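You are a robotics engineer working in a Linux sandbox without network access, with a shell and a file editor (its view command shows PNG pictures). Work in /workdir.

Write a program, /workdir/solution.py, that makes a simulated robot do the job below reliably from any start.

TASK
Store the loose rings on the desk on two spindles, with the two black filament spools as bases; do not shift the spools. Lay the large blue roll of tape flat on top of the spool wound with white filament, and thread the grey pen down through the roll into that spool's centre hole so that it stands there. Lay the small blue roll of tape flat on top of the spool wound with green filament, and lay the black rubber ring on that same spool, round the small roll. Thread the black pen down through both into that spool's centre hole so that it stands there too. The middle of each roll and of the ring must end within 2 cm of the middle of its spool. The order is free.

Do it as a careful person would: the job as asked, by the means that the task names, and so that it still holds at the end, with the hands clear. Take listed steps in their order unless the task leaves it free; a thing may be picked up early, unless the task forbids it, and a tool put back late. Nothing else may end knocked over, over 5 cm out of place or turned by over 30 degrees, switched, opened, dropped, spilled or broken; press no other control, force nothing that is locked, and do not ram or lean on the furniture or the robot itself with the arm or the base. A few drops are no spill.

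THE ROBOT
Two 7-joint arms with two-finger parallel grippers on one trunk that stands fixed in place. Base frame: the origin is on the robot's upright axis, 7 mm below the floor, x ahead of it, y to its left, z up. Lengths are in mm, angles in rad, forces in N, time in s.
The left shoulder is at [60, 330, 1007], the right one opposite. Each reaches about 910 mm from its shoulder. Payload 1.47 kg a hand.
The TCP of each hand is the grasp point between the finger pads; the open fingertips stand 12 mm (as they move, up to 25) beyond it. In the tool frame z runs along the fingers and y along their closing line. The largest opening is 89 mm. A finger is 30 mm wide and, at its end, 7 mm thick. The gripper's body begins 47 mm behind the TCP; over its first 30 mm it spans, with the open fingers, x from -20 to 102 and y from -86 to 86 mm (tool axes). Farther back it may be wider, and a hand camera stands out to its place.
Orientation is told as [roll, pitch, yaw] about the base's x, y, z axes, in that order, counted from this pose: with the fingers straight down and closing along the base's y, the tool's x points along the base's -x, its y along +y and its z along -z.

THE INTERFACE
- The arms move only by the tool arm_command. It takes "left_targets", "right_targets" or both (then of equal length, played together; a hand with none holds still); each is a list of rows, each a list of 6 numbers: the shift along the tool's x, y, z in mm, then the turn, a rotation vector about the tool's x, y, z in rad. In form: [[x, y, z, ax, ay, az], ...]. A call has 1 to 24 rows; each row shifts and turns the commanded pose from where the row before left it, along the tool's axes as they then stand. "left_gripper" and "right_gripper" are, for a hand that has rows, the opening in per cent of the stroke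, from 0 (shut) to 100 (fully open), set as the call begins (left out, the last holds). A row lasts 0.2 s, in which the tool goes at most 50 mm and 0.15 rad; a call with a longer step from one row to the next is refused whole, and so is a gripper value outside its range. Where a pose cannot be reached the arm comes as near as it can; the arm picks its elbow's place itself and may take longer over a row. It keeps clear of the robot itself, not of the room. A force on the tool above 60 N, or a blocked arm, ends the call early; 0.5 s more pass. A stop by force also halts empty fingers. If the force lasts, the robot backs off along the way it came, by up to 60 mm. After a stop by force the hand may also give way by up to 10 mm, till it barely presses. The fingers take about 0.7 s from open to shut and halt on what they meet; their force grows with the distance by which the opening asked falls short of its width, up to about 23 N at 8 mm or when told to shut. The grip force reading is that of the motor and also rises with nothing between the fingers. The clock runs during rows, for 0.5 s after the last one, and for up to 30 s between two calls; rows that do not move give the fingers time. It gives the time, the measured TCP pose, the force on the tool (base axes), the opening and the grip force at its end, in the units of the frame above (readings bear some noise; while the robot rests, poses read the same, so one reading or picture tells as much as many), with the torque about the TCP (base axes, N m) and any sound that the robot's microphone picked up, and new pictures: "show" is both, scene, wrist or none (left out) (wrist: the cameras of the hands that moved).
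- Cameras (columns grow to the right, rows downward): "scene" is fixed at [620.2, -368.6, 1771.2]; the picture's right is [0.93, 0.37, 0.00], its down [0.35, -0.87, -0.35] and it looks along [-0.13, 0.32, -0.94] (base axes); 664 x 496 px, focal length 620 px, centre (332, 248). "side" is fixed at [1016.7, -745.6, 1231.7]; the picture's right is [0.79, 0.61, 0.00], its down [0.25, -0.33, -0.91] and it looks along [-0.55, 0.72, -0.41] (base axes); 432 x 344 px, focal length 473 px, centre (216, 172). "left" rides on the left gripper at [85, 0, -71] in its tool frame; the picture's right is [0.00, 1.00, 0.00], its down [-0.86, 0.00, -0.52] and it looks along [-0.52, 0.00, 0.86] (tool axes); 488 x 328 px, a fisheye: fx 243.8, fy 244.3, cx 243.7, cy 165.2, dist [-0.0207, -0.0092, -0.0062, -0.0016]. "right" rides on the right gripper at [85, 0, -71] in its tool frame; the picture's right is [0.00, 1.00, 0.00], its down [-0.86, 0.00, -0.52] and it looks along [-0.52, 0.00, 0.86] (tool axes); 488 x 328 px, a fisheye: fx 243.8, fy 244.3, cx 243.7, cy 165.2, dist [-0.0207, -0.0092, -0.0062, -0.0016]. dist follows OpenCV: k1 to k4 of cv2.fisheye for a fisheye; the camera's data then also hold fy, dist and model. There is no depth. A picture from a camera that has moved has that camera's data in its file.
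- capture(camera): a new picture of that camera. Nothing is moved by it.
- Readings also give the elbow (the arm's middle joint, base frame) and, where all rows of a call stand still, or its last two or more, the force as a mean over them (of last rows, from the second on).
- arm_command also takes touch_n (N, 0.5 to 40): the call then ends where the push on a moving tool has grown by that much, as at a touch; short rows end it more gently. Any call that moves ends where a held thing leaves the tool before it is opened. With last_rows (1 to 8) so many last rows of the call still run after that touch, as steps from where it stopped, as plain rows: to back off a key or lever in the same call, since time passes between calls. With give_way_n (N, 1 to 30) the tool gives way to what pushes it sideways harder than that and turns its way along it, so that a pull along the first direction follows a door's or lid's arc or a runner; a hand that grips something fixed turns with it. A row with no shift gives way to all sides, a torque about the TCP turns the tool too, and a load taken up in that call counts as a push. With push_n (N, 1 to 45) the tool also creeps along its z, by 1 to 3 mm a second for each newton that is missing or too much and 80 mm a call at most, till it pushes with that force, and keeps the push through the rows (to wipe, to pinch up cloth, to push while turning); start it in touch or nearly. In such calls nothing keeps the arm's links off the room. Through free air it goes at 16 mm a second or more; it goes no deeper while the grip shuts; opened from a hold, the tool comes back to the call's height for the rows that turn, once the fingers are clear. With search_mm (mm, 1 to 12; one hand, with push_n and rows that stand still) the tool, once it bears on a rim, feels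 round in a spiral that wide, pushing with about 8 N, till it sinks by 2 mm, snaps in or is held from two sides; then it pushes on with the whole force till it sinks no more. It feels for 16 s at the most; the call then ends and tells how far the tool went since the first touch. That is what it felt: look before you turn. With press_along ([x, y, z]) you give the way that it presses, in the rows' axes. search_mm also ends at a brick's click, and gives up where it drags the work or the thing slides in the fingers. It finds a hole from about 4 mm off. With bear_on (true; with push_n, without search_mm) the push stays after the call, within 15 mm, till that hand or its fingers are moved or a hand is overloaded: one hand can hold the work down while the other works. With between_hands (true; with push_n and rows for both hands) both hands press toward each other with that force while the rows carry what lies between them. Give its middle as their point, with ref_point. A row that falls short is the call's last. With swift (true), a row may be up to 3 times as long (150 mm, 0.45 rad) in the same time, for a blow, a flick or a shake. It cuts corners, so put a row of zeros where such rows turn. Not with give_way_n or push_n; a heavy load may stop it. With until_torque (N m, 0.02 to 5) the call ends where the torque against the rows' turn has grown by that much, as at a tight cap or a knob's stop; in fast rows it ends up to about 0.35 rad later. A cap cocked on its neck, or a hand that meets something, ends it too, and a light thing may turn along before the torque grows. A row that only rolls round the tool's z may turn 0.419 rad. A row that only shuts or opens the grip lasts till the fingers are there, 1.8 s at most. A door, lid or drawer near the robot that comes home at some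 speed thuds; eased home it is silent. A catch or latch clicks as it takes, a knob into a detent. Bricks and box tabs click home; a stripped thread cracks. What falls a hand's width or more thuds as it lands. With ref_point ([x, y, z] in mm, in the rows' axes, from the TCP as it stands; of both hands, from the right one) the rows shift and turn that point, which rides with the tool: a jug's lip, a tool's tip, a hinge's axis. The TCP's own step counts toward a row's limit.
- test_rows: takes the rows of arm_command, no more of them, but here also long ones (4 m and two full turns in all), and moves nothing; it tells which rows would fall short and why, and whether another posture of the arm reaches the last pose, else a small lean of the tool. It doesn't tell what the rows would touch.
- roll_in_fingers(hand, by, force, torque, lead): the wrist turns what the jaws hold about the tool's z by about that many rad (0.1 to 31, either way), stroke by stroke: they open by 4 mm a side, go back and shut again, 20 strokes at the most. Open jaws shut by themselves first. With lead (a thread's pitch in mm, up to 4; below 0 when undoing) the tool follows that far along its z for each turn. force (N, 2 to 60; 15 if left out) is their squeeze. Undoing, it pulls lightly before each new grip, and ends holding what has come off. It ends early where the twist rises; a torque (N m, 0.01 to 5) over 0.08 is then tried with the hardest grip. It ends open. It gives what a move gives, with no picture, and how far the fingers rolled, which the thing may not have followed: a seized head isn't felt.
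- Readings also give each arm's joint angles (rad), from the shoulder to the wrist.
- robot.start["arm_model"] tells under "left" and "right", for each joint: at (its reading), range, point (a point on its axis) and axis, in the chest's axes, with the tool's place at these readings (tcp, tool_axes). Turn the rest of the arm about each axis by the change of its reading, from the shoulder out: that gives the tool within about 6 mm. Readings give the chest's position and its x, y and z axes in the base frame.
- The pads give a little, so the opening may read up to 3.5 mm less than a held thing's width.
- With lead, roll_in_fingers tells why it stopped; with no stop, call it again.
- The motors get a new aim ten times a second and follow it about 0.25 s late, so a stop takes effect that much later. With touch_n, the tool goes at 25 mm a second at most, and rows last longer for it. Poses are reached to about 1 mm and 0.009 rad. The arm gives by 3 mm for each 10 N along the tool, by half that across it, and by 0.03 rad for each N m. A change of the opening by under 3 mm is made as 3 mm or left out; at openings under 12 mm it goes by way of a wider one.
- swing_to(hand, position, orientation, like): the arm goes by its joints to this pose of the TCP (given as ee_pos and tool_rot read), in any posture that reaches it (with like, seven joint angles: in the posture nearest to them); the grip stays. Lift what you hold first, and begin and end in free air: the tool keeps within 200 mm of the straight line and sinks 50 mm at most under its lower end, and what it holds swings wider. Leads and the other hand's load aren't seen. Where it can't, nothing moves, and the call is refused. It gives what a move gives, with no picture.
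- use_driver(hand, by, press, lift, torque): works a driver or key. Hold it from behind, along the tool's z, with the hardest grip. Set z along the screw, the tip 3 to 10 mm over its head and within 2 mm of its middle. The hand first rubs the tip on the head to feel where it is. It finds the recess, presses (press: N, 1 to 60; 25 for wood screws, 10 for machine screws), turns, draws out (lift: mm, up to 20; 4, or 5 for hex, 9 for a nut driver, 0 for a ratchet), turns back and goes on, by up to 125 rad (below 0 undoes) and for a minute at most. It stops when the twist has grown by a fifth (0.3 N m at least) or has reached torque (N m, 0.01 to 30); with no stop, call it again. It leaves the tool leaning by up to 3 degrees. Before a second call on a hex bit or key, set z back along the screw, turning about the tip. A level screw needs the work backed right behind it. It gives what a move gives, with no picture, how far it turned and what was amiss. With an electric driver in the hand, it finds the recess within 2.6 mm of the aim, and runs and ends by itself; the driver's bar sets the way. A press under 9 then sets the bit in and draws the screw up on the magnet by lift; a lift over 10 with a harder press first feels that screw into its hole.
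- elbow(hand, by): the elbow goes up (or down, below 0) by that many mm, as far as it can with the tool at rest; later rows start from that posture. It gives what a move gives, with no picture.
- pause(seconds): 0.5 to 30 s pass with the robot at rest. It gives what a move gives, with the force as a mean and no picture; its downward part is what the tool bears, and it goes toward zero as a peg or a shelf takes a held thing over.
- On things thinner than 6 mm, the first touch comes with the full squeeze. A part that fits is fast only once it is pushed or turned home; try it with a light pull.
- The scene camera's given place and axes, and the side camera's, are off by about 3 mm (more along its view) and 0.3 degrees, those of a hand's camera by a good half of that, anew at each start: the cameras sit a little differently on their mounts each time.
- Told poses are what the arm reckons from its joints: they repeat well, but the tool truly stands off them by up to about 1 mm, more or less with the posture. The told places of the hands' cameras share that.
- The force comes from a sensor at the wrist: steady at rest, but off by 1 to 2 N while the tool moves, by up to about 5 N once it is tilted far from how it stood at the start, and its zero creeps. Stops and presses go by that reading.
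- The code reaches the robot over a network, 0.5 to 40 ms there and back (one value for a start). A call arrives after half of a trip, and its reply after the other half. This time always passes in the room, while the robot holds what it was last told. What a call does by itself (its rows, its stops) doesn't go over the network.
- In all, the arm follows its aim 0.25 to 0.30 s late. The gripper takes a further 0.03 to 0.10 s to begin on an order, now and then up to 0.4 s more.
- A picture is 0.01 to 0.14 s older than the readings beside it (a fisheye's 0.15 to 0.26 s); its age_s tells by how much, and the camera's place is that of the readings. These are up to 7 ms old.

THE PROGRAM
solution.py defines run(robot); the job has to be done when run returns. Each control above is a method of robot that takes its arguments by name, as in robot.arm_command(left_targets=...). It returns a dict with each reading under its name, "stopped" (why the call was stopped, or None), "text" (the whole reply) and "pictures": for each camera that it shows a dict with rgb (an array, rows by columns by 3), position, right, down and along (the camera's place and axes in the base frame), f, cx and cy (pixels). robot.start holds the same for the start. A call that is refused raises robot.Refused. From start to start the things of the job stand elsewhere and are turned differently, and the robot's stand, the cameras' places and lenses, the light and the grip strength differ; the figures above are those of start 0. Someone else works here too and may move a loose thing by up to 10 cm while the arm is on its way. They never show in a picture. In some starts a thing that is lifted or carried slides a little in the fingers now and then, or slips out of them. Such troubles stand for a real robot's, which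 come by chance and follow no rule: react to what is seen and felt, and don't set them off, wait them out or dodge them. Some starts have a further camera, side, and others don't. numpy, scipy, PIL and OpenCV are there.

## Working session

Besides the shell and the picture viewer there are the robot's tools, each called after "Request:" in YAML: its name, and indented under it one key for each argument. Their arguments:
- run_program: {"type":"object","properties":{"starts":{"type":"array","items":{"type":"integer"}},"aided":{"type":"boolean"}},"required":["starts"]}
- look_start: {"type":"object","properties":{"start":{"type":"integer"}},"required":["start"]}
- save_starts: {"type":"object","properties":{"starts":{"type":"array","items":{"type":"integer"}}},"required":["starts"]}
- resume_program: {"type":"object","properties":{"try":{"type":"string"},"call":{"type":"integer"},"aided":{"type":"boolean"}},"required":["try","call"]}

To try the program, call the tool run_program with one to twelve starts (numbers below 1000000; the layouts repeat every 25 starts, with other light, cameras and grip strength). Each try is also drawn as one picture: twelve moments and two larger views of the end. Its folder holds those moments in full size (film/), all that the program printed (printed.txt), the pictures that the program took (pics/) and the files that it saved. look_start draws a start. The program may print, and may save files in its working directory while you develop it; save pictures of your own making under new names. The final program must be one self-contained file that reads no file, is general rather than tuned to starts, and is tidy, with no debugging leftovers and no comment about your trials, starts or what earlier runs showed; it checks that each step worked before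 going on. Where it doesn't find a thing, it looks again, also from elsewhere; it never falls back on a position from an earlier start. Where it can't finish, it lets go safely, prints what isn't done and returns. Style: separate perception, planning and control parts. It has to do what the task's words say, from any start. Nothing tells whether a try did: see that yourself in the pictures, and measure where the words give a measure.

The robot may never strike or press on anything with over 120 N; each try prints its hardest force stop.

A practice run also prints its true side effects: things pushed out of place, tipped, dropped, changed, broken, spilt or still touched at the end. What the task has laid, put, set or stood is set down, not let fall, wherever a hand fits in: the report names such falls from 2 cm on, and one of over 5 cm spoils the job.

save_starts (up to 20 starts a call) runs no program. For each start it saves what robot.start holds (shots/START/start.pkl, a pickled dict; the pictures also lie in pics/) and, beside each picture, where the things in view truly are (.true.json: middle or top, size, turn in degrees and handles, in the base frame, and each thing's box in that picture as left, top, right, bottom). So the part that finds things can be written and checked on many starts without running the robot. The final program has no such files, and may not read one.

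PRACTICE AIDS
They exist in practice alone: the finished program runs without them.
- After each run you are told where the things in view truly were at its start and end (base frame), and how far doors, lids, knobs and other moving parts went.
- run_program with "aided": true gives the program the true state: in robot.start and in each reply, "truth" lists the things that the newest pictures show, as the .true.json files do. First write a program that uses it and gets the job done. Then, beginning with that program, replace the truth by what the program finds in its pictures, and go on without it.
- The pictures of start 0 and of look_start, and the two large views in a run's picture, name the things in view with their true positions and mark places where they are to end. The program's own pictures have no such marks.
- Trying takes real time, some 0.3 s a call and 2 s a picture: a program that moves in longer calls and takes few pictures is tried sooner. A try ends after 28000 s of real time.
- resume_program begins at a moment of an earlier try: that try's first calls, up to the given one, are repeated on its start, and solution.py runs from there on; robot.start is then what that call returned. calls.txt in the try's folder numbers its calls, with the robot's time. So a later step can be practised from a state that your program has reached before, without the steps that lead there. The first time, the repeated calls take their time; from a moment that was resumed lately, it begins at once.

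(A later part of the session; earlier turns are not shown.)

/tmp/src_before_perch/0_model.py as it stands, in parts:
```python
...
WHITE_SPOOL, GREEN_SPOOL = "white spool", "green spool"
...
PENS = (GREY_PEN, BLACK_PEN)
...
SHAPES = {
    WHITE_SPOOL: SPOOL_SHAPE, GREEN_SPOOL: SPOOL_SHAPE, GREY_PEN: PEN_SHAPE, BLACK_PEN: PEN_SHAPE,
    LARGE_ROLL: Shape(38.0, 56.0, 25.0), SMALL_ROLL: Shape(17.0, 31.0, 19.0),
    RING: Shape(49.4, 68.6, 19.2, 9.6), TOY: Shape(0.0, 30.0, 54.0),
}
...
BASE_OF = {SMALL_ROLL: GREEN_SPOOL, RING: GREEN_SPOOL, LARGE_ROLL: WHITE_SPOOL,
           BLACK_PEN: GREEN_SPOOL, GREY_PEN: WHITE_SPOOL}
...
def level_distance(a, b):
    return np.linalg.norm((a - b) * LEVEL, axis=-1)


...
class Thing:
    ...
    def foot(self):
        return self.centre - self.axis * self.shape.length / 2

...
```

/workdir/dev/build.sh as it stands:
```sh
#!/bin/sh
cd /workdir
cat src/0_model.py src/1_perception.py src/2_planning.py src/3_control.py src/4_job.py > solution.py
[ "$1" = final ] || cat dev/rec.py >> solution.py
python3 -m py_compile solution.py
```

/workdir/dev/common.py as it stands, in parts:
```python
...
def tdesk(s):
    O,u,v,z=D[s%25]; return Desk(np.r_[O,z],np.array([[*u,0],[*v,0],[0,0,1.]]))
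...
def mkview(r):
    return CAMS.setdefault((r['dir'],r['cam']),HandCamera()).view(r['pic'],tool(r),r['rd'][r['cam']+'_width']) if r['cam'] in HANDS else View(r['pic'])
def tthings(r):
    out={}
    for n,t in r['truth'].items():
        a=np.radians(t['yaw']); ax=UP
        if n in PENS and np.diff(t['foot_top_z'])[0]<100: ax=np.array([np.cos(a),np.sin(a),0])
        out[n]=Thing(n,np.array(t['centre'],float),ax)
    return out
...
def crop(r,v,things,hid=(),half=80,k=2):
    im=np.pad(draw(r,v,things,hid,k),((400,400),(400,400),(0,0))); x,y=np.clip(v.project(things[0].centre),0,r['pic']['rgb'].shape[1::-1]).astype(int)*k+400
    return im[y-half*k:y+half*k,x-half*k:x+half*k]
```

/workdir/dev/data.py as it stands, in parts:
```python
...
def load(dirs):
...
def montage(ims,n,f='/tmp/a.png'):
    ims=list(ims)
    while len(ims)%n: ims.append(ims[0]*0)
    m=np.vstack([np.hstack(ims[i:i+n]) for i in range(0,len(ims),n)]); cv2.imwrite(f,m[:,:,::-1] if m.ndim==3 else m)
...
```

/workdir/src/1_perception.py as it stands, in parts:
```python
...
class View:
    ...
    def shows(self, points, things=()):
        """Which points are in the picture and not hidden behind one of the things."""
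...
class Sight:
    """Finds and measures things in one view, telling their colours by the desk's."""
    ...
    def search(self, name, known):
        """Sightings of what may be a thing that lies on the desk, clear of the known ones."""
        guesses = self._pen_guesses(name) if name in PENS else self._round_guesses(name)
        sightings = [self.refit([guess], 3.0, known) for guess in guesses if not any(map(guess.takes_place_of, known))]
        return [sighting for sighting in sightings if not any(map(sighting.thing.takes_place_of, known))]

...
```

```bash
cd /workdir && cat src/2_planning.py
```

```text
# ======================================================================================
# Planning
# ======================================================================================

JOINT_MARGIN = 0.08
LEAST_ELBOW_BEND = 0.62
LEAST_WRIST_BEND = 0.3
BASE_BALLS, LINK_BALLS = 3, 11
ARMS_APART = 20.0
TRAVEL_MARGIN = 25.0
CARRY_MARGIN = 12.0
WORK_MARGIN = 2.5
APPROACH_HEIGHT = 35.0
LOOK_DISTANCE = 85.0
CAMERA_FREE_SIGHT = 0.35
PEN_LIFT = 10.0
PEN_SWAY = 0.2
# The ring is set down a little towards the hand, so that it rests firmly as the fingers open.
RING_OFFSET = 7.0


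@dataclass(frozen=True)
class Grip:
    """A thing's width, the openings before, while and after it is held, and the fingertips' height over its foot."""
    width: float
    before: tuple
    during: float
    after: float
    floor_gap: float


PEN_GRIP = Grip(9.2, (28.0, 20.0), 8.0, 26.0, 0.7)
GRIPS = {RING: Grip(20.0, (42.0, 29.0), 10.0, 30.0, 1.5), LARGE_ROLL: Grip(18.0, (42.0, 30.0), 10.0, 32.0, 5.0),
         SMALL_ROLL: Grip(62.0, (84.0, 72.0), 54.0, 72.0, 6.0), GREY_PEN: PEN_GRIP, BLACK_PEN: PEN_GRIP}


class Kinematics:
    """The geometry of one arm; every method takes a stack of postures or poses."""

    def __init__(self, model, chest):
        self.at = np.array(model["at"])
        self.points = np.array(model["point"]) + chest
        self.axes = unit(np.array(model["axis"]))
        tool_axes = Rotation.from_matrix(np.array(model["tool_axes"]).T).as_matrix()
        self.tool = make_pose(tool_axes, np.array(model["tcp"]) + chest)
        self.low, self.high = (np.array(model["range"]) + [JOINT_MARGIN, -JOINT_MARGIN]).T
        self.low[3], self.low[5] = LEAST_ELBOW_BEND, LEAST_WRIST_BEND
        self.shoulder = self.points[0]
        drawn_in = make_pose(turn(UP, np.pi) @ FINGERS_DOWN, self.shoulder + [265.0, 0.0, 70.0])
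        self.fold = self.solve(drawn_in[None])[0][0, 1:6]

    def folded(self, heading, roll):
        """The posture with the hand drawn in, high and pointing down, at these angles of the outer joints."""
        return np.r_[heading, self.fold, roll]

    def forward(self, joints):
        """The tool's poses, and a point on each joint's axis and that axis."""
        rotation, offset = np.tile(np.eye(3), (len(joints), 1, 1)), np.zeros((len(joints), 3))
        points, axes = [], []
        for point, axis, angle in zip(self.points, self.axes, (joints - self.at).T):
            points.append(rotation @ point + offset)
            axes.append(rotation @ axis)
            rotation = rotation @ turn(axis, angle)
            offset = points[-1] - rotation @ point
        return make_pose(rotation, offset) @ self.tool, np.stack(points, 1), np.stack(axes, 1)

    def pose(self, posture):
        return self.forward(posture[None])[0][0]

    def _step(self, joints, goals, damping, locked=()):
        """The least joint motion towards the goals, and how far off these are (m and rad)."""
        poses, points, axes = self.forward(joints)
        spin = goals[:, :3, :3] @ np.swapaxes(poses[:, :3, :3], 1, 2)
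        error = np.c_[(goals[:, :3, 3] - poses[:, :3, 3]) / 1000, Rotation.from_matrix(spin).as_rotvec()]
        effect = np.concatenate([np.cross(axes, poses[:, None, :3, 3] - points) / 1000, axes], 2)
        effect[:, list(locked)] = 0.0
        normal = np.swapaxes(effect, 1, 2) @ effect + damping * np.eye(6)
        return (effect @ np.linalg.solve(normal, error[..., None]))[..., 0], np.linalg.norm(error, axis=1)

    def slack(self, joints):
        """How far postures are from the nearest joint limit."""
        return np.minimum(joints - self.low, self.high - joints).min(-1)

    def solve(self, goals, swivel=0.0):
        """Elbow-up postures for the poses, and which of them are usable."""
        reach = goals[:, :3, 3] - 250.0 * goals[:, :3, 2] - self.shoulder
        joints = np.tile([0.0, 0.3, swivel, 1.7, 0.0, 1.15, 0.0], (len(goals), 1))
        joints[:, 0] = np.arctan2(reach[:, 1], reach[:, 0]) * np.sign(self.axes[0, 2])
        poses, _, axes = self.forward(joints)
        have, want = poses[:, :3, 1], goals[:, :3, 1]
        joints[:, 6] = np.arctan2((np.cross(have, want) * axes[:, 6]).sum(1), (have * want).sum(1))
        for damping in np.geomspace(1e-2, 1e-6, 18):
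            step, error = self._step(joints, goals, damping, locked=[2])
            joints += step / np.maximum(1.0, np.abs(step).max(1, keepdims=True) / 0.4)
        joints = (joints + np.pi) % (2 * np.pi) - np.pi
        return joints, (error < 5e-4) & (self.slack(joints) > 0)

    def follow(self, posture, waypoints, pivot=TCP):
        """The postures that the arm takes on straight lines through the poses; None if it cannot."""
        track, start = [posture], self.pose(posture)
        least_slack = min(0.0, self.slack(posture)) - 0.02
        for waypoint in waypoints:
            for goal in straight_line(start, waypoint, 14.0, 0.07, pivot):
                joints = track[-1][None]
                for _ in range(2):
                    step, error = self._step(joints, goal[None], 1e-6)
                    joints = joints + step
                jump = np.abs(joints[0] - track[-1]).max()
                if error[0] > 0.02 or jump > 0.3 or self.slack(joints[0]) < least_slack:
                    return None
                track.append(joints[0])
            start = waypoint
        return np.array(track)

    def balls(self, joints):
        """The tool's poses, and centres and radii of balls that enclose the links, from the base on."""
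        poses, points, _ = self.forward(joints)
        shoulder, elbow, wrist = points[:, 1], points[:, 3], points[:, 5]
        centres = np.concatenate([np.linspace(shoulder - UP * 200.0, shoulder - UP * 100.0, 2, axis=1),
                                  np.linspace(shoulder, elbow, 4, axis=1),
                                  np.linspace(elbow, wrist, 6, axis=1)[:, 1:]], 1)
        return poses, centres, np.full(centres.shape[1], 85.0)


def pinch_pose(point, closing, down, lean, depth, width):
    """The pose whose pads meet at a point, the fingertips reaching depth below it.

    The hand leans about its closing line; a lean above zero raises the camera's side.
    """
    ahead, slant = np.cross(closing, down), max(abs(lean), 1e-6)
    rotation = np.c_[ahead, closing, down] @ turn((0.0, 1.0, 0.0), lean)
    behind = depth * np.tan(slant)
    before = min(depth / np.tan(slant), FINGER_WIDTH / np.cos(slant) - behind)
    side = 1.0 if lean >= 0 else -1.0
    corner = point + down * depth - side * ahead * (before - behind) / 2
    return make_pose(rotation, corner - rotation @ [-side * FINGER_WIDTH / 2, 0.0, fingertip_reach(width)])


def way_out(pose, rise=APPROACH_HEIGHT):
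    """The poses just over a work pose and farther back, from where the hand camera sees the work."""
    above = shifted(pose, UP * rise)
    return above, shifted(above, -LOOK_DISTANCE * pose[..., :3, 2])


@dataclass(frozen=True, eq=False)
class Grasp:
    """A way to take a thing; hand and posture (at the look pose) are filled in by the planner."""
    thing: Thing
    pose: np.ndarray
    opening: float
    cost: float
    hand: str = None
    posture: np.ndarray = None

    @property
    def held(self):
        """The thing in the tool frame."""
        return self.thing.moved(np.linalg.inv(self.pose))


def ring_grasps(thing):
    """Grasps by the wall, or right across a thing that fits between the fingers."""
    shape, grip = thing.shape, GRIPS[thing.name]
    radius = 0.0 if 2 * shape.outer < FULL_OPENING else (shape.inner + shape.outer) / 2
    depth = shape.length / 2 - grip.floor_gap
    leans = np.radians([0, 10, -10, 20, -20, 28, 35, 42])
    for spoke, side, lean in product(spokes(thing.axis, 24), (1, -1) if radius else (1,), leans):
        pose = pinch_pose(thing.centre + radius * spoke, side * spoke, -thing.axis, lean, depth, grip.width)
        for rank, opening in enumerate(grip.before):
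            yield Grasp(thing, pose, opening, 3.0 * abs(lean) + 4.0 * lean ** 2 + 1.5 * rank)


def pen_grasps(pen, leans, offsets):
    """Grasps at offsets from the middle towards either end, with the hand leaning over that end."""
    depth = pen.shape.outer - PEN_GRIP.floor_gap
    for sign, (lean_rank, lean), (offset_rank, offset) in product((1, -1), enumerate(leans), enumerate(offsets)):
        axis = sign * pen.axis
        down = -unit(UP - axis * axis[2])
        pose = pinch_pose(pen.centre + offset * axis, np.cross(axis, down), down, lean, depth, PEN_GRIP.width)
        for rank, opening in enumerate(PEN_GRIP.before):
            yield Grasp(replace(pen, axis=axis), pose, opening, 0.4 * lean_rank + 0.4 * offset_rank + 1.5 * rank)


def grasps_for(thing, goal):
    """The ways to take a thing to its goal. A pen that is to stand is taken near its head, at a slant."""
    if thing.name not in PENS:
        return list(ring_grasps(thing))
    if goal.is_upright_pen:
        return list(pen_grasps(thing, np.radians([45, 38, 52, 30, 22]), (42.0, 30.0, 52.0)))
    return list(pen_grasps(thing, np.radians([0, 15, -15, 30, 45]), (0.0, 20.0, -20.0, 40.0, -40.0)))


def set_down_pose(held, goal, rotation):
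    """The tool pose, turned as little as possible from a rotation, that brings a held thing to its goal."""
    rotation = least_turn(rotation @ held.axis, goal.axis) @ rotation
    offset = rotation @ held.centre
    return make_pose(rotation, goal.centre - offset - RING_OFFSET * unit(offset * LEVEL) * (held.name == RING))


def set_down_poses(held, goal):
    """The tool poses that bring a held thing to its goal, turned every way about the vertical that serves."""
    if goal.tilt < 1.0:
        pose, headings = set_down_pose(held, goal, FINGERS_DOWN), np.radians(np.arange(0, 360, 10))
    else:
        pose = set_down_pose(held, replace(goal, axis=np.array([1.0, 0.0, 0.0])), FINGERS_DOWN)
        headings = np.arctan2(goal.axis[1], goal.axis[0]) + np.array([0.0, np.pi])
    return make_pose(turn(UP, headings), goal.centre) @ shifted(pose, -goal.centre)


def descents(held, goal, rotation):
    """Ways to lower a thing, the best first: the pose to come down over, and the one to end at.

    The grip squashes the ring towards the hand, so it passes the small roll farther out.
    """
    final = set_down_pose(held, goal, rotation)
    ahead = unit(final[:3, :3] @ held.foot * LEVEL)
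    if held.name == RING:
        return [(shifted(final, (RING_OFFSET + offset) * ahead), final) for offset in (2.0, 7.0, -3.0)]
    return [(shifted(final, offset * ahead),) * 2 for offset in ((0.0, -9.0, 9.0) if goal.is_upright_pen else (0.0, 0.0))]


def likeness(poses, pose):
    """From 0 to 1, how near poses are to another one."""
    difference = (poses - pose)[:, :3] / [1.0, 1.0, 1.0, 60.0]
    return np.exp(-(difference ** 2).sum((1, 2)))


def crowding(clearance):
    """The cost of passing close to something."""
    return 4.0 * np.clip(1 - clearance / 22.0, 0.0, None) ** 2


class Planner:
    """Chooses grasps, set-down poses and ways that are in reach and clear of everything known."""

    def __init__(self, world, arms, scene_eye):
        self.world, self.arms, self.scene_eye = world, arms, scene_eye
        self.parking_headings = {hand: self._parking_heading(hand) for hand in HANDS}
        self.failed = []

    def gaps(self, centres, radii, ignore=(), may_touch_desk=False):
        """For each set of balls, its distance from each obstacle."""
        local = self.world.desk.from_base(centres)
        distances = [np.where(may_touch_desk, np.inf, local[..., 2])]
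        sway = PEN_SWAY * np.clip(local[..., 2], 0.0, PEN_SHAPE.length)
        distances += [thing.distance(centres) - sway * thing.is_upright_pen for thing in self.world.others(*ignore)]
        for low, high in KEEP_OUT.values():
            outside = np.maximum(np.subtract(low, local), np.subtract(local, high))
            distances.append(np.maximum(np.maximum(outside[..., 0], outside[..., 1]), outside[..., 2]))
        return np.stack([(distance - radii).min(-1) for distance in distances], -1)

    def hand_clearance(self, poses, opening, ignore):
        """The hand's clearance at work, where the fingers are meant to come down to the desk."""
        centres, radii, is_finger = hand_balls(opening)
        return self.gaps(apply(poses, centres), radii, ignore, is_finger).min(-1)

    def _body(self, hand, track, opening):
        poses, centres, radii = self.arms[hand].kinematics.balls(track)
        hand_centres, hand_radii, _ = hand_balls(round(opening))
        return np.concatenate([centres, apply(poses, hand_centres)], 1), np.r_[radii, hand_radii]

    def track_gaps(self, hand, track, opening, other_posture, ignore=()):
        """For each posture, the arm's distance from each obstacle and the other arm, and the hand's from its own base."""
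        centres, radii = self._body(hand, track, opening)
        other_centres, other_radii = self._body(other_hand(hand), other_posture[None], FULL_OPENING)
        robot = [[(cdist(own, other_centres[0]) - other_radii - radii[:, None]).min() - ARMS_APART,
                  (cdist(own[LINK_BALLS:], own[:BASE_BALLS]) - radii[:BASE_BALLS] - radii[LINK_BALLS:, None]).min()]
                 for own in centres]
        return np.c_[self.gaps(centres[:, BASE_BALLS:], radii[BASE_BALLS:], ignore), robot]

    @staticmethod
    def keeps_clear(gaps, margin):
        """Whether a way keeps the margin, or at least the distance that its two ends have."""
        return bool((gaps >= np.minimum(margin, np.minimum(gaps[0], gaps[-1]) - 1.5)).all())

    def route(self, hand, goal, opening):
        """Postures through which the empty arm can swing to a posture."""
        start, other_posture = self.arms[hand].posture, self.arms[other_hand(hand)].posture
        folded = self.arms[hand].kinematics.folded

        def drawn_in(posture, share):
            return posture + share * (folded(posture[0], posture[6]) - posture)

        detours = [[], [drawn_in((start + goal) / 2, 0.4)], [drawn_in(start, 0.5)], [drawn_in(goal, 0.5)]]
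        detours += [[drawn_in(start, share), drawn_in(goal, share)] for share in (0.5, 1.0)]
        ahead = [folded(0.0, posture[6]) for posture in (start, goal)]
        detours += [ahead, [drawn_in(start, 1.0), *ahead, drawn_in(goal, 1.0)]]
        for margin, detour in product((TRAVEL_MARGIN, CARRY_MARGIN), detours):
            stops = [start, *detour, goal]
            legs = [np.linspace(a, b, 3 + int(np.abs((b - a) * [4, 4, 3, 3, 2, 2, 1]).max() / 0.15))
                    for a, b in zip(stops, stops[1:])]
            if self.keeps_clear(self.track_gaps(hand, np.concatenate(legs), opening, other_posture), margin):
                return stops[1:]
        raise Setback(f"the {hand} arm has no clear way")

    def parking(self, hand):
        return self.arms[hand].kinematics.folded(self.parking_headings[hand], self.arms[hand].posture[6])

    def _parking_heading(self, hand):
        """The heading to which the folded arm can turn to be off the work area and out of the scene camera's sight."""
        headings, rolls = np.linspace(0.3, -1.7, 21), np.linspace(-2.4, 2.4, 4)
        postures = np.array([self.arms[hand].kinematics.folded(*pair) for pair in product(headings, rolls)])
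        centres, radii = self._body(hand, postures, FULL_OPENING)
        centres, radii = centres[:, BASE_BALLS:].reshape(len(headings), -1, 3), np.tile(radii[BASE_BALLS:], len(rolls))
        area = self.world.desk.to_base(list(product(np.linspace(0, WORK_AREA_LENGTH, 6),
                                                    np.linspace(0, DESK_DEPTH, 6), [0.0])))
        sight = np.concatenate([*np.linspace(area, self.scene_eye, 12), area + UP * 350.0])
        aside = np.array([(cdist(body, sight).min(1) - radii).min() for body in centres])
        room = np.minimum.accumulate(self.gaps(centres, radii).min(1))
        return headings[np.argmax(np.minimum(aside, 130.0) + 3 * np.minimum(room, 50.0) - 1000.0 * (room < TRAVEL_MARGIN)
                                  - 20 * np.abs(headings))]

    def viewpoints(self, point, hands, slant, distance):
        """Pairs of hand and posture whose camera looks at a point at a slant.

        The nearest comes first; each further one is as far as can be from those before it.
        """
        sight = np.array([-np.sin(CAMERA_FREE_SIGHT), 0.0, np.cos(CAMERA_FREE_SIGHT)])
        rotations = turn(UP, np.radians(np.arange(0, 360, 15))) @ FINGERS_DOWN @ turn((0.0, 1.0, 0.0), CAMERA_FREE_SIGHT - slant)
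        poses = make_pose(rotations, point - rotations @ (CAMERA_PLACE + distance * sight))
        options = []
        for hand in hands:
            postures, usable = self.arms[hand].kinematics.solve(poses)
            room = self.track_gaps(hand, postures, FULL_OPENING, self.parking(other_hand(hand))).min(1)
            options += [(hand, postures[i], rotations[i] @ sight) for i in np.flatnonzero(usable & (room > TRAVEL_MARGIN))]
        options.sort(key=lambda option: np.abs(option[1] - self.arms[option[0]].posture).sum())
        chosen = options[:1]
        for _ in options[1:8]:
            chosen.append(min(options, key=lambda option: max(option[2] @ earlier[2] for earlier in chosen)))
        return [option[:2] for option in chosen]

    def grasp(self, thing, goal):
        """The best grasp from which the same hand can bring the thing to the goal, or None."""
        grasps = grasps_for(thing, goal)
        poses = np.array([grasp.pose for grasp in grasps])
        options = []
        for hand, swivel in product(HANDS, (0.0, 0.5, -0.5) if thing.name in PENS else (0.0,)):
            arm = self.arms[hand]
            at_work, work_usable = arm.kinematics.solve(poses, swivel)
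            at_look, look_usable = arm.kinematics.solve(way_out(poses)[1], swivel)
            strain = 4.0 * np.clip(0.35 - arm.kinematics.slack(at_work), 0.0, None) + abs(swivel)
            strain += 0.08 * np.abs(at_look - arm.posture).sum(1)
            strain += sum(3.0 * likeness(poses, failed.pose) for failed in self.failed if failed.hand == hand)
            options += [replace(grasps[i], hand=hand, posture=at_look[i], cost=grasps[i].cost + strain[i])
                        for i in np.flatnonzero(work_usable & look_usable)]
        best = None
        for option in sorted(options, key=lambda grasp: grasp.cost):
            bound = best.cost if best else np.inf
            if option.cost >= bound:
                break
            clearance = self._approach_clearance(option)
            cost = option.cost + crowding(clearance)
            if cost >= bound or clearance < WORK_MARGIN:
                continue
            cost += min((extra for extra, _ in self._set_downs(option.hand, option.held, goal, option.posture)),
                        default=np.inf)
            if cost < bound and self._works_out(option, goal):
                best = replace(option, cost=cost)
        return best

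    def adjusted(self, grasp, goal):
        """The grasp, moved to where its thing is now seen; None if that is far or does not work out."""
        before, now = grasp.thing, self.world.things[grasp.thing.name]
        if np.linalg.norm(now.centre - before.centre) > 20.0 or abs(now.axis @ before.axis) < 0.98:
            return None
        rotation = least_turn(before.axis, now.axis)
        motion = make_pose(rotation, now.centre - rotation @ before.centre)
        grasp = replace(grasp, thing=before.moved(motion), pose=motion @ grasp.pose,
                        posture=self.arms[grasp.hand].posture)
        return grasp if self._approach_clearance(grasp) > 0.5 and self._works_out(grasp, goal) else None

    def relay(self, thing, goal):
        """A grasp and a free place on the desk from which the thing can then be taken to its goal, or None."""
        desk = self.world.desk
        spots = desk.to_base(list(product(np.arange(60.0, WORK_AREA_LENGTH - 50.0, 40.0),
                                          np.arange(130.0, DESK_DEPTH - 50.0, 40.0), [0.0])))
        if thing.name in PENS:
            places = [Thing(thing.name, spot + UP * PEN_SHAPE.outer, axis) for spot, axis in product(spots, spokes(UP, 8)[:4])]
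        else:
            places = [Thing(thing.name, spot + UP * thing.shape.length / 2, UP) for spot in spots]
        room = np.array([min(self.gaps(*place.balls(), [thing.name], True).min(), desk.inset(place.balls()[0]).min() + 20.0)
                         for place in places])
        detour = np.array([np.linalg.norm(place.centre - thing.centre) for place in places])
        for index in np.argsort(0.2 * detour - np.minimum(room, 50.0))[:60]:
            grasp = room[index] > 20.0 and self.grasp(places[index], goal) and self.grasp(thing, places[index])
            if grasp:
                return grasp, places[index]
        return None

    def _approach_clearance(self, grasp):
        above, look = way_out(grasp.pose)
        ignore = [grasp.thing.name, *(name for name in SPOOLS if grasp.thing.rests_on(self.world.things[name]))]
        poses = np.concatenate([straight_line(look, above, 30.0, 1.0), straight_line(above, grasp.pose, 12.0, 1.0)])
        return self.hand_clearance(poses, grasp.opening, ignore).min()

    def _works_out(self, grasp, goal):
        track = self.arms[grasp.hand].kinematics.follow(grasp.posture, [way_out(grasp.pose)[0], grasp.pose])
        return (track is not None and self._links_clear(grasp.hand, track)
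                and self.carry(grasp.hand, track[-1], grasp.held, goal) is not None)

    def _links_clear(self, hand, track):
        """Whether the links are clear of the room, and the whole arm of the robot."""
        _, centres, radii = self.arms[hand].kinematics.balls(track)
        return (self.gaps(centres[:, BASE_BALLS:], radii[BASE_BALLS:]).min() > 0.0
                and self.track_gaps(hand, track, FULL_OPENING, self.parking(other_hand(hand)))[:, -2:].min() > CARRY_MARGIN)

    def _set_downs(self, hand, held, goal, posture):
        """Pairs of cost and tool pose for setting a held thing down, the best first."""
        kinematics = self.arms[hand].kinematics
        poses = set_down_poses(held, goal)
        postures, usable = kinematics.solve(poses)
        if not usable.any():
            return []
        poses, postures = poses[usable], postures[usable]
        clearance = self.hand_clearance(poses, GRIPS[held.name].after, (held.name, BASE_OF[held.name]))
        costs = (crowding(clearance) - crowding(clearance.max()) + 0.15 * np.abs(postures - posture).sum(1)
                 + 4.0 * np.clip(0.35 - kinematics.slack(postures), 0.0, None))
        return [(costs[i], poses[i]) for i in np.argsort(costs) if clearance[i] > WORK_MARGIN]

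    def hover_height(self, goal):
        """How far over its goal a thing is clear of what is stacked there."""
        tops = [thing.top[2] for thing in self.world.others(goal.name, *PENS)
                if level_distance(thing.centre, goal.centre) < SPOOL_SHAPE.outer]
        return max([goal.foot[2], *tops]) - goal.foot[2] + CARRY_MARGIN + 8.0

    def carry(self, hand, posture, held, goal):
        """Poses that take a held thing's foot on straight lines to just over its goal; or None."""
        kinematics, other_posture = self.arms[hand].kinematics, self.parking(other_hand(hand))
        start, (centres, radii) = kinematics.pose(posture), held.balls()
        for _, final in self._set_downs(hand, held, goal, posture)[:6]:
            for way in self._ways(start, shifted(final, UP * self.hover_height(goal)), held, goal):
                track = kinematics.follow(posture, way, held.foot)
                if track is None:
                    break
                gaps = np.c_[self.track_gaps(hand, track, GRIPS[held.name].width, other_posture, [held.name]),
                             self.gaps(apply(kinematics.forward(track)[0], centres), radii, [held.name])]
                if self.keeps_clear(gaps, CARRY_MARGIN):
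                    ending = kinematics.follow(track[-1], [final, *way_out(final)])
                    if ending is not None and self._links_clear(hand, ending):
                        return way
                    break
        return None

    def _ways(self, start, hover, held, goal):
        """Ways to carry a thing, the lowest first. A pen is set upright with its foot close over the desk."""
        rise = max(held.moved(hover).foot[2] - held.moved(start).foot[2], 0.0)
        if goal.is_upright_pen:
            lifted = shifted(start, UP * PEN_LIFT)
            foot = held.moved(lifted).foot
            for spot in (self._roomy_spot(foot, held.name), foot):
                upright = shifted(hover, spot - held.moved(hover).foot)
                yield [lifted, upright, shifted(upright, UP * (rise - PEN_LIFT)), hover]
        for share in (0.3, 0.6, 1.0):
            yield [shifted(start, UP * share * rise), hover]
        for extra in (30.0, 110.0):
            yield [shifted(start, UP * (rise + extra)), shifted(hover, UP * extra), hover]

    def _roomy_spot(self, near, name):
        """A point level with and close to another that is well away from all things and the desk's edges."""
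        spots = near + np.concatenate([radius * spokes(UP, 16) for radius in range(0, 141, 20)])
        room = np.minimum(self.gaps(spots[:, None], np.zeros(1), [name], True).min(-1), self.world.desk.inset(spots))
        return spots[np.argmax(np.minimum(room, 80.0) - 0.3 * level_distance(spots, near))]


def other_hand(hand):
    return HANDS[1 - HANDS.index(hand)]
```

```bash
cd /workdir && cat /tmp/e_perch.py; cat dev/drop.py; cat dev/ed.py; cat dev/data.py; cat dev/common.py; cat dev/rec.py
```

```text
exec(open('/workdir/dev/ed.py').read())
# ---- model
sub(M,"np.linspace(self.foot, self.top, 15), np.full(15, shape.outer)","np.linspace(self.foot, self.top, 24), np.full(24, shape.outer)")
sub(M,'''    def rests_on(self, spool):''','''    def gap(self, others, motions=np.eye(4)):
        """The distance from the nearest of the others, after each of the motions."""
        centres, radii = self.balls()
        centres = apply(motions, centres)
        return np.min([(other.distance(centres) - radii).min(-1) for other in others], 0, initial=np.inf)

    def rests_on(self, spool):''')
# ---- perception
sub(P,"frame=None, hiding=(), squash=0.0):","frame=None, hiding=(), squash=0.0, cost=None):")
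sub(P,'''        share they may be shortened along its y. The search draws motions at random, each round
        from the spread of the best ones of the round before.''','''        share they may be shortened along its y; cost tells how unlikely motions are. The search
        draws motions at random, each round from the spread of the best ones of the round before.''')
sub(P,'''            best = trials[np.argsort(0.003 * (trials ** 2).sum(1) - support.mean(1) - 0.25 * colour)[:20]]
''','''            costs = 0.003 * (trials ** 2).sum(1) + (cost(changes @ current) if cost else 0.0)
            best = trials[np.argsort(costs - support.mean(1) - 0.25 * colour)[:20]]
''')
between(P,"    def search(self","    def toy(",'''    def fit_perched(self, thing, known):
        """Fits a thing that appears about in its place, but lies on or leans against the known ones."""
        ray = unit(self.view.eye - thing.centre)
        side = unit(np.cross(ray, thing.axis)) if thing.name in PENS else across(ray)[0]
        shift, twist = np.array([(20.0, 1.5, 25.0), (0.0, 0.3, 0.02)] if thing.name in PENS else [(5.0, 5.0, 25.0), (0.2, 0.2, 0.0)])

        def restlessness(motions):
            centres, radii = thing.balls()
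            heights = apply(motions, centres)[..., 2] - radii - self.desk.height
            overlap = np.maximum(-thing.gap(known, motions), 0.0) + np.maximum(-heights.min(1), 0.0)
            return 0.002 * heights.mean(1) + 0.01 * overlap

        for scale in (1.0, 0.5, 0.2):
            frame = make_pose(np.c_[np.cross(side, ray), side, ray], thing.centre)
            sighting = self.fit([thing], scale * shift, scale * twist, frame, known * (scale < 1), cost=restlessness)
            thing = sighting.thing
        return sighting

    def examine(self, guess, known, leeway):
        """The best sighting of a loose thing that appears about where the guess is."""
        flat = self.refit([guess], leeway, known)
        unhindered = flat.thing.gap(known) > -4.0
        points = outline(flat.thing, self.view.eye)[0]
        if unhindered and self.desk.bears(flat.thing) and (self.view.shows(points) == self.view.shows(points, known)).all():
            return flat
        perched = self.fit_perched(guess, known)
        return flat if unhindered and flat.quality > perched.quality - 0.05 else perched

    def search(self, name, known):
        """Sightings of what may be a thing, other than the known ones."""
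        guesses = self._pen_guesses(name) if name in PENS else self._round_guesses(name)
        return [self.examine(guess, known, 3.0) for guess in guesses]

''')

# ---- development: forced drops, to practise the recovery ----
def _drop(self,name,on,rng):
    W=self.world; sup=W.things[on]; top=max(t.top[2] for t in (W.stack(on) if on in SPOOLS else [sup]) if not t.is_upright_pen)+5*(on in PENS)
    for _ in range(40):
        d=spokes(UP,72)[rng.integers(72)]; R=SHAPES[name].outer; Rs=sup.shape.outer
        if name in PENS and rng.random()<.75: goal=Thing(name,(sup.centre+d*(Rs+rng.uniform(55,110)))*LEVEL+UP*(W.desk.height+70),UP)
        elif name in PENS: goal=Thing(name,(sup.centre+d*Rs*rng.uniform(0,.6))*LEVEL+UP*(top+8),spokes(UP,72)[rng.integers(72)])
        else: goal=Thing(name,(sup.centre+d*(Rs+R-8)*rng.uniform(.25,1))*LEVEL+UP*(top+8+SHAPES[name].length/2),UP)
        q=W.desk.from_base(goal.centre)
        if W.desk.inset(goal.centre)<90 or q[0]>440 or min(t.distance(goal.centre*LEVEL+t.centre*UP) for t in W.others(name) if level_distance(t.centre,sup.centre)>30)<R+15: continue
        g=self.planner.grasp(W.things[name],goal)
        if g and self.pick_up(g,goal): break
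    else: print('no drop',name); return
    arm=self.arms[g.hand]; self.carry(arm,goal); h=arm.held.moved(arm.aim); arm.glide(shifted(arm.aim,UP*(goal.centre[2]-h.centre[2]+8*goal.is_upright_pen)))
    if goal.is_upright_pen:
        f=arm.held.moved(arm.aim).foot; Rm=turn(np.cross(d,UP),.09); arm.glide(make_pose(Rm,f-Rm@f)@arm.aim)
    arm.held=None; arm.set_opening(min(89,arm.opening+(70 if goal.is_upright_pen else 14))); arm.glide(*way_out(arm.aim)); print('dropped',name,'on',on)
def _collect(self):
    rng=np.random.default_rng(int(abs(self.arms['left'].pose[0,3])*10+self.robot.start['pictures']['scene']['rgb'][:3].sum())); self.survey(); W=self.world
    plans=[[(GREY_PEN,GREEN_SPOOL),(BLACK_PEN,WHITE_SPOOL),(SMALL_ROLL,RING)],[SMALL_ROLL,(BLACK_PEN,LARGE_ROLL),(GREY_PEN,WHITE_SPOOL),(RING,GREEN_SPOOL)],
           [SMALL_ROLL,RING,(BLACK_PEN,GREEN_SPOOL),(LARGE_ROLL,WHITE_SPOOL)],[(BLACK_PEN,RING),(LARGE_ROLL,GREY_PEN),(SMALL_ROLL,GREEN_SPOOL)]]
    for p in plans[rng.integers(4)]:
        try:
            if isinstance(p,str): self.store(p); continue
            _drop(self,*p,rng)
        except Setback as e: print(e); self.let_go(); continue
        def shoot():
            for v in range(3): self.look_at(W.things[p[1]].centre,((.4,),(.6,),(.1,.4))[v],310.,v)
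            self.park(*HANDS); self.robot.capture(camera='scene')
        shoot(); W.note(replace(W.things[p[0]],centre=W.things[p[1]].centre))
M,P,L,C,J=['/workdir/src/'+x for x in('0_model.py','1_perception.py','2_planning.py','3_control.py','4_job.py')]
def sub(path, old, new):
    s=open(path).read(); assert s.count(old)==1,(path,old,s.count(old)); open(path,'w').write(s.replace(old,new))
def between(path, a, b, new):
    s=open(path).read(); i=s.index(a); j=s.index(b,i+1) if b else len(s); open(path,'w').write(s[:i]+new+s[j:])
import pickle,glob,json,numpy as np,cv2,os
KIND={'rubber ring':'ball stand','small roll':'insulating tape','large roll':'masking tape','grey pen':'pen','black pen':'pen','white spool':'filament spool','green spool':'filament spool','red toy':'rubber stress toy'}
def name_truth(T,prev):
    out=dict(prev)
    for n,k in KIND.items():
        c=[t for t in T if t['name']==k]
        if k in('pen','filament spool'):
            if len(c)==2: out[n]=c[n in('black pen','green spool')]
            elif len(c)==1 and n in prev:
                twins=[m for m in KIND if KIND[m]==k and m in prev]
                if min(twins,key=lambda m:np.linalg.norm(np.subtract(prev[m]['centre'],c[0]['centre'])))==n: out[n]=c[0]
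        elif c: out[n]=c[0]
    return out
def load(dirs):
    R=[]
    for d in dirs:
        L=pickle.load(open(d+'/log.pkl','rb')); tr={}; s=int(d.split('start')[-1])
        for i,(n,tag,k,r) in enumerate(L):
            tr=name_truth(r.get('truth',[]),tr)
            if 't' in r: rd={a:b for a,b in r.items() if a not in('pictures','truth','text')}
            if n=='capture': R.append(dict(s=s,i=i,tag=tag,cam=k['camera'],pic=r['pictures'][k['camera']],truth=tr,rd=rd,dir=d))
    return R
def gamma(im,g=.6): return (255*(np.clip(im,0,255)/255.)**g).astype(np.uint8)
def montage(ims,n,f='/tmp/a.png'):
    ims=list(ims)
    while len(ims)%n: ims.append(ims[0]*0)
    m=np.vstack([np.hstack(ims[i:i+n]) for i in range(0,len(ims),n)]); cv2.imwrite(f,m[:,:,::-1] if m.ndim==3 else m)
if __name__=='__main__':
    R=load(sorted(glob.glob('/workdir/runs/00[56]_*'))); pickle.dump(R,open('/workdir/dev/set1.pkl','wb')); print(len(R))
import sys,time; sys.path.insert(0,'/workdir/dev')
from data import *
exec(open('/workdir/src/0_model.py').read()+open('/workdir/src/1_perception.py').read())
D=pickle.load(open('/workdir/dev/desk.pkl','rb'))
def tdesk(s):
    O,u,v,z=D[s%25]; return Desk(np.r_[O,z],np.array([[*u,0],[*v,0],[0,0,1.]]))
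def tool(r):
    h=r['cam']; return make_pose(Rotation.from_euler('xyz',r['rd'][h+'_tool_rot']).as_matrix()@FINGERS_DOWN,r['rd'][h+'_ee_pos'])
CAMS={}
def mkview(r):
    return CAMS.setdefault((r['dir'],r['cam']),HandCamera()).view(r['pic'],tool(r),r['rd'][r['cam']+'_width']) if r['cam'] in HANDS else View(r['pic'])
def tthings(r):
    out={}
    for n,t in r['truth'].items():
        a=np.radians(t['yaw']); ax=UP
        if n in PENS and np.diff(t['foot_top_z'])[0]<100: ax=np.array([np.cos(a),np.sin(a),0])
        out[n]=Thing(n,np.array(t['centre'],float),ax)
    return out
def draw(r,view,things,hid=(),k=1):
    im=gamma(r['pic']['rgb']).copy(); im[view.usable<.5]=im[view.usable<.5]//2+np.uint8([60,0,0]); im=cv2.resize(im,None,fx=k,fy=k,interpolation=cv2.INTER_CUBIC)
    for t in things:
        p=outline(t,view.eye)[0]
        for u in view.project(p[view.shows(p,[*things,*hid])]): cv2.circle(im,tuple(((u+.5)*k-.5).round().astype(int).tolist()),k//2,(0,255,0),-1)
    return im
def crop(r,v,things,hid=(),half=80,k=2):
    im=np.pad(draw(r,v,things,hid,k),((400,400),(400,400),(0,0))); x,y=np.clip(v.project(things[0].centre),0,r['pic']['rgb'].shape[1::-1]).astype(int)*k+400
    return im[y-half*k:y+half*k,x-half*k:x+half*k]


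# ---- development recorder ----
class _Rec:
    def __init__(s,robot):
        s._r=robot; s.start=robot.start; s.Refused=robot.Refused; s.log=[('start','',{},robot.start)]
    def __getattr__(s,n):
        f=getattr(s._r,n)
        def g(**k):
            import sys
            fr=sys._getframe(1); st=[]
            while fr and len(st)<9: st.append(fr.f_code.co_name); fr=fr.f_back
            r=f(**k); s.log.append((n,'<'.join(x for x in st if x not in('w','g')),k,r))
            return r
        return g
_run=run
def run(robot):
    import pickle,time
    r=_Rec(robot); ev=[]; out=open('trace.txt','w')
    def brief(x):
        if isinstance(x,Thing): return f'{x.name}{x.centre.round(1).tolist()}'+(f'ax{x.axis.round(2).tolist()}' if x.tilt>.005 else '')
        if isinstance(x,Sighting): return f'<{brief(x.thing)} v{x.in_view:.2f} e{x.edges:.2f} c{x.colour:.2f}>'
        if isinstance(x,Grasp): return f'G({x.hand} cost{x.cost:.1f} lean{np.degrees(np.arcsin(x.pose[2,0])):.0f} o{x.opening:.0f} {x.pose[:3,3].round().tolist()})'
        if isinstance(x,(list,tuple)): return '['+' '.join(filter(None,map(brief,x)))+']'
        if isinstance(x,(str,bool,np.bool_,type(None))): return str(x)
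        if isinstance(x,float): return f'{x:.2f}'
        return ''
    depth=[0]
    def wrap(cls,n):
        f=getattr(cls,n)
        def w(self,*a,**k):
            t=time.process_time(); depth[0]+=1
            try: v=f(self,*a,**k)
            except Setback as e: v='SETBACK '+str(e); raise
            except Exception as e: v='ERROR'; raise
            finally:
                depth[0]-=1
                print(len(r.log)-1,' '*depth[0]+n,brief(a[:2]),'->',brief(v),'%.1fs'%(time.process_time()-t),file=out,flush=True)
                if isinstance(v,Sighting): ev.append((len(r.log)-1,n,v.thing.name,v.thing.centre,v.thing.axis,v.in_view,v.edges,v.colour))
            return v
        setattr(cls,n,w)
    for cls,ns in ((Sight,'fit greenness lightness'),(Tracker,[n for n in vars(Tracker) if n[0]!='_']),(Planner,'grasp adjusted relay'),(World,'set_desk_height'),(Job,'survey store pick_up descend put_down lower let_go')):
        for n in (ns.split() if isinstance(ns,str) else ns): wrap(cls,n)
    try: _run(r)
    finally: pickle.dump(r.log,open('log.pkl','wb')); pickle.dump(ev,open('ev.pkl','wb'))
```

```bash
cd /workdir && diff -r src /tmp/src_before_perch && echo same; sed -i 's/if unhindered and self.desk.bears(flat.thing) and (/if unhindered and (/' /tmp/e_perch.py && python3 /tmp/e_perch.py && dev/build.sh; ls dev runs | head -120; python3 - <<'E'
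import pickle
L=pickle.load(open('/workdir/runs/023_start30/log.pkl','rb'))
for n,tag,k,r in L[::-1]:
    if n=='capture' and k['camera']=='scene':
        for t in r['truth']: print(t)
        break
E
```

```text
diff -r src/1_perception.py /tmp/src_before_perch/1_perception.py
452,454c452,453
<         shift, twist, clearly = (((0.0, 1.5, 0.0), (0.0, 0.1, 0.0), 3.0) if held.name in PENS
<                                  else ((2.0, 1.5, 2.0), (0.03, 0.05, 0.03), 4.5))
<         sighting = sight.fit([held.moved(tool_pose)], shift, twist, tool_pose, self.world.others(held.name),
---
>         twist = (0.0, 0.1, 0.0) if held.name in PENS else (0.03, 0.05, 0.03)
>         sighting = sight.fit([held.moved(tool_pose)], (2.0, 1.5, 2.0), twist, tool_pose, self.world.others(held.name),
460c459
<         return seen if max(np.linalg.norm(seen.foot - held.foot), swing * held.shape.outer) > clearly else held
---
>         return seen if max(np.linalg.norm(seen.foot - held.foot), swing * held.shape.outer) > 4.5 else held
diff -r src/4_job.py /tmp/src_before_perch/4_job.py
193,198c193,200
<                    or arm.feel(shifted(grasp.pose, -UP * 9.0 * probing), 1.0, 2.0))
<         rise = arm.pose[2, 3] - grasp.pose[2, 3] + (tip[2] - desk.height if probing else 1.5) if touched else 0.0
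<         if rise > 6.0:
<             return False
<         if probing:
<             self.world.set_desk_height(desk.height + rise)
---
>                    or arm.feel(shifted(grasp.pose, -UP * 8.0 * probing), 1.0, 2.0))
>         rise = 0.0
>         if touched:
>             rise = arm.pose[2, 3] - grasp.pose[2, 3] + GRIPS[grasp.thing.name].floor_gap
>             if rise > 6.0:
>                 return False
>             if probing:
>                 self.world.set_desk_height(desk.height + rise)
221,223c223,224
<         height = arm.held.moved(pose).foot[2] - self.world.desk.height
<         if arm.held.moved(pose).is_upright_pen and height < 25.0:
<             if arm.feel(shifted(aim, -UP * (height + 4.0)), 1.0, 1.5):
---
>         if arm.held.moved(pose).is_upright_pen:
>             if arm.feel(shifted(aim, -UP * (PEN_LIFT + 4.0)), 1.0, 1.5):
dev:
base.py
build.sh
calls.py
camoff.pkl
common.py
data.py
desk.pkl
drop.py
e1.py
e2.py
e3.py
e4.py
e5.py
e6.py
e7.py
e8.py
ed.py
fake.py
kin0.py
par.json
penlog.py
rec.py
res.py
room0.py
set1.pkl
stubjob.py
t_cal.py
t_cal2.py
t_desk.py
t_light.py
t_oval.py
t_plan.py
t_pseat.py
t_ring.py
t_scene.py
t_seat.py
t_spin.py
t_wood.py
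t_wrist.py
tr.py
v.py

runs:
002_start0
003_start0
004_start0
005_start0
005_start4
006_start1
006_start11
006_start12
006_start13
006_start2
006_start3
006_start5
006_start7
007_start3
008_start13
009_start13
010_start0
010_start1
010_start13
010_start4
011_start13
012_start13
013_start13
014_start13
015_start12
016_start0
016_start2
017_start1
017_start11
017_start13
017_start3
017_start4
017_start5
018_start1
018_start3
018_start4
018_start6
018_start7
018_start8
019_start8
020_start8
021_start10
021_start12
021_start14
021_start8
021_start9
022_start12
023_start27
023_start28
023_start30
023_start31
023_start32
023_start33
023_start34
023_start35
{'name': 'masking tape', 'centre': [588.0, 158.0, 753.0], 'size': [112.0, 112.0, 25.0], 'yaw': -114.0, 'tilt': 0, 'foot_top_z': [741.0, 766.0]}
{'name': 'filament spool', 'centre': [586.0, -67.0, 761.0], 'size': [120.0, 120.0, 40.0], 'yaw': -46.0, 'tilt': 0, 'foot_top_z': [741.0, 781.0]}
{'name': 'pen', 'centre': [560.0, -166.0, 745.0], 'size': [140.0, 10.0, 9.0], 'yaw': 121.0, 'tilt': 180, 'foot_top_z': [741.0, 750.0]}
{'name': 'insulating tape', 'centre': [579.0, -341.0, 790.0], 'size': [62.0, 62.0, 19.0], 'yaw': 97.0, 'tilt': 0, 'foot_top_z': [781.0, 800.0]}
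{'name': 'filament spool', 'centre': [581.0, -334.0, 761.0], 'size': [120.0, 120.0, 40.0], 'yaw': -27.0, 'tilt': 0, 'foot_top_z': [741.0, 781.0]}
{'name': 'ball stand', 'centre': [607.0, -296.0, 782.0], 'size': [147.0, 147.0, 28.0], 'yaw': 22.0, 'tilt': 32, 'foot_top_z': [717.0, 848.0]}
{'name': 'pen', 'centre': [584.0, 124.0, 770.0], 'size': [140.0, 10.0, 9.0], 'yaw': -145.0, 'tilt': 0, 'foot_top_z': [766.0, 775.0]}
{'name': 'flannel shirt', 'centre': [368.0, 587.0, 1440.0], 'size': [256.0, 56.0, 910.0], 'yaw': -46.0, 'tilt': 0, 'foot_top_z': [985.0, 1895.0]}
```

```bash
cd /workdir && cat > dev/t_perch.py <<'E'
import sys; sys.path.insert(0,'/workdir/dev')
from common import *
import os
if not os.path.exists('/tmp/perch.pkl'):
    pickle.dump([r for r in load(sorted(glob.glob('/workdir/runs/023_*'))) if 'shoot' in r['tag']],open('/tmp/perch.pkl','wb'))
R=pickle.load(open('/tmp/perch.pkl','rb'))
def ttilt(n,t):
    if n in PENS: return np.degrees(np.arcsin(np.clip((np.diff(t['foot_top_z'])[0]-9.5)/140,0,1)))
    return min(t['tilt'],180-t['tilt'])
ims=[]
for r in R:
    if len(sys.argv)>1 and str(r['s']) not in sys.argv[1:]: continue
    T=tthings(r); d=tdesk(r['s']); d.corner[2]=T[WHITE_SPOOL].foot[2]
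    odd=[n for n in BASE_OF if n in T and (T[n].centre[2]-d.height-(4.6 if n in PENS else SHAPES[n].length/2)>2.5) and not (n not in PENS and level_distance(T[n].centre,T[BASE_OF[n]].centre)<10 and ttilt(n,r['truth'][n])<3)]
    v=mkview(r); S=Sight(v,d)
    known=[t for n,t in T.items() if n not in odd]
    for n in odd:
        if not v.shows(T[n].centre[None])[0] or np.linalg.norm(v.eye-T[n].centre)>450 and r['cam']!='scene': continue
        t0=time.time(); ss=sorted(S.search(n,known),key=lambda s:-s.quality)
        if not ss: print(r['s'],r['i'],r['cam'],n,'NONE'); continue
        errs=[min(np.linalg.norm(s.thing.centre-T[m].centre) for m in odd if SHAPES[m]==SHAPES[n]) for s in ss]
        s=ss[0]; tl=np.degrees(s.thing.tilt); tl=90-tl if n in PENS else tl
        print(r['s'],r['i'],r['cam'],n,'h%.0f t%.0f |'%(T[n].centre[2]-d.height,ttilt(n,r['truth'][n])),'q%.2f'%s.quality,(s.thing.centre-T[n].centre).round(),'t%.0f'%tl,'|',' '.join('%.2f/%.0f'%(x.quality,e) for x,e in list(zip(ss,errs))[1:4]),'%.1fs'%(time.time()-t0))
        ims.append(crop(r,v,[s.thing],known,70,2))
montage(ims[:24],6)
E
OMP_NUM_THREADS=1 python3 dev/t_perch.py
```

```text
27 146 right small roll h50 t0 | q0.91 [-1. -2.  4.] t9 |  0.2s
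27 146 right rubber ring h40 t30 | q0.94 [ 1.  1. -1.] t29 | 0.11/71 0.00/204 0.5s
27 149 right small roll h50 t0 | q0.67 [ 1. -0.  0.] t2 |  0.2s
27 149 right rubber ring h40 t30 | q0.84 [ 0. -0. -0.] t30 | 0.84/1 0.13/112 0.13/154 0.8s
27 152 right small roll h50 t0 | q0.78 [ 0. -0.  5.] t13 |  0.3s
27 152 right rubber ring h40 t30 | q0.80 [-0. -0. -1.] t29 | 0.22/175 0.21/85 0.6s
27 154 scene small roll h50 t0 | q0.79 [ 2. -1. -0.] t0 |  0.2s
27 154 scene rubber ring h40 t30 | q0.79 [  4. 356.  11.] t15 | 0.76/4 0.55/59 0.47/138 0.8s
30 61 left black pen h29 t0 | q0.90 [-29.  -7.  30.] t50 | 0.87/22 0.41/71 0.41/88 2.7s
30 65 left black pen h29 t0 | q0.95 [ 1. -1.  0.] t0 | 0.94/1 0.92/2 0.45/65 2.7s
30 68 left black pen h29 t0 | q0.90 [ 1. -2.  1.] t3 | 0.65/70 0.29/95 0.29/96 2.3s
30 70 scene black pen h29 t0 | q0.90 [-199. -191.  -16.] t1 | 0.85/1 0.85/1 0.43/73 2.4s
30 100 right black pen h29 t0 | q0.88 [ -19. -294.  -16.] t0 | 0.85/56 0.68/43 0.46/385 1.8s
30 103 right black pen h29 t0 | q0.79 [-0. -1.  0.] t0 | 0.77/288 0.76/288 0.36/66 2.4s
30 105 scene black pen h29 t0 | q0.84 [ 1. -0.  0.] t0 | 0.84/1 0.83/294 0.43/72 2.3s
30 129 right rubber ring h41 t32 | q0.68 [-1. -1.  1.] t32 | 0.15/78 0.4s
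30 132 right rubber ring h41 t32 | q0.63 [-25. -34. -25.] t7 | 0.48/231 0.27/478 0.11/52 0.7s
30 135 right rubber ring h41 t32 | q0.63 [-21. 229. -19.] t5 | 0.58/1 0.58/1 0.12/67 0.9s
30 137 scene rubber ring h41 t32 | q0.76 [-2. -2.  1.] t32 | 0.50/218 0.41/35 0.6s
30 137 scene black pen h29 t0 | q0.85 [ 1. -0.  0.] t0 | 0.84/294 0.84/1 0.46/72 2.2s
31 61 left black pen h30 t1 | q0.49 [ 11. -16. -34.] t0 | 0.47/39 0.31/90 0.31/94 2.4s
31 64 left black pen h30 t1 | q0.90 [2. 0. 0.] t0 | 0.90/2 0.51/104 0.23/67 2.3s
31 67 left black pen h30 t1 | q0.89 [-2.  0.  5.] t9 | 0.51/6 0.23/101 0.20/102 2.3s
31 70 scene black pen h30 t1 | q0.90 [  59. -401.   42.] t74 | 0.90/415 0.70/407 0.42/112 2.2s
31 113 right rubber ring h42 t33 | q0.84 [ 1. -2.  2.] t33 | 0.76/16 0.5s
31 116 right rubber ring h42 t33 | q0.61 [-21. 175. -22.] t10 | 0.57/57 0.17/60 0.00/250 0.6s
31 119 right rubber ring h42 t33 | q0.84 [ 0. -1.  1.] t33 | 0.22/63 0.00/205 0.6s
31 121 scene rubber ring h42 t33 | q0.89 [6. 3. 1.] t34 | 0.66/32 0.50/165 0.6s
31 121 scene black pen h30 t1 | q0.92 [-269. -247.  -25.] t0 | 0.39/90 0.34/112 0.34/24 2.2s
33 105 right black pen h34 t27 | q0.88 [192. 288.   3.] t28 | 0.88/128 0.81/30 0.49/321 2.2s
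33 108 right black pen h34 t27 | q0.89 [117. 281.   3.] t27 | 0.86/169 0.86/167 0.81/303 2.6s
33 111 right black pen h34 t27 | q0.96 [-12.  16. -29.] t0 | 0.47/312 0.45/162 0.44/191 1.0s
33 113 scene black pen h34 t27 | q0.95 [-213.  139.  -21.] t0 | 0.93/11 0.70/378 0.62/313 1.7s
33 137 left large roll NONE
33 137 left black pen h34 t27 | q0.99 [-16. -12. -29.] t0 | 0.94/250 0.66/153 0.53/79 1.5s
33 140 left large roll h52 t0 | q1.00 [-1. -1.  1.] t0 | 1.00/1 0.5s
33 143 left large roll NONE
33 143 left black pen h34 t27 | q0.95 [-206.  136.  -18.] t5 | 0.91/33 0.81/82 0.29/160 1.5s
33 145 scene large roll h52 t0 | q1.00 [6. 4. 2.] t1 |  0.2s
33 145 scene black pen h34 t27 | q0.95 [-213.  139.  -21.] t0 | 0.93/11 0.58/85 0.50/309 1.3s
35 34 right grey pen h44 t0 | q0.75 [-189.  -11.  -32.] t3 | 0.51/324 0.49/145 0.48/127 1.7s
35 37 right grey pen h44 t0 | q1.00 [-177.  -25.  -15.] t16 | 0.90/276 0.70/338 0.29/477 1.7s
35 40 right grey pen h44 t0 | q0.80 [-74. 397. -11.] t24 | 0.77/183 0.76/183 0.31/434 2.0s
35 42 scene grey pen h44 t0 | q0.98 [-186.   -8.  -32.] t0 | 0.35/408 1.2s
35 66 right black pen h44 t0 | q0.58 [ 39. 203.   4.] t38 | 0.58/164 0.30/120 0.08/177 1.9s
35 69 right black pen h44 t0 | q0.50 [-232. -191.  -39.] t0 | 0.44/238 0.42/98 0.41/155 2.2s
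35 72 right black pen h44 t0 | q0.60 [ 202. -289.  -39.] t0 | 0.37/274 0.36/172 0.16/148 1.8s
35 72 right grey pen h44 t0 | q0.60 [  89. -121.  -39.] t0 | 0.37/274 0.36/172 0.16/148 1.6s
35 74 scene black pen h44 t0 | q0.36 [100. 239. -16.] t14 |  0.9s
35 74 scene grey pen h44 t0 | q0.36 [-13. 407. -16.] t14 |  0.9s
```

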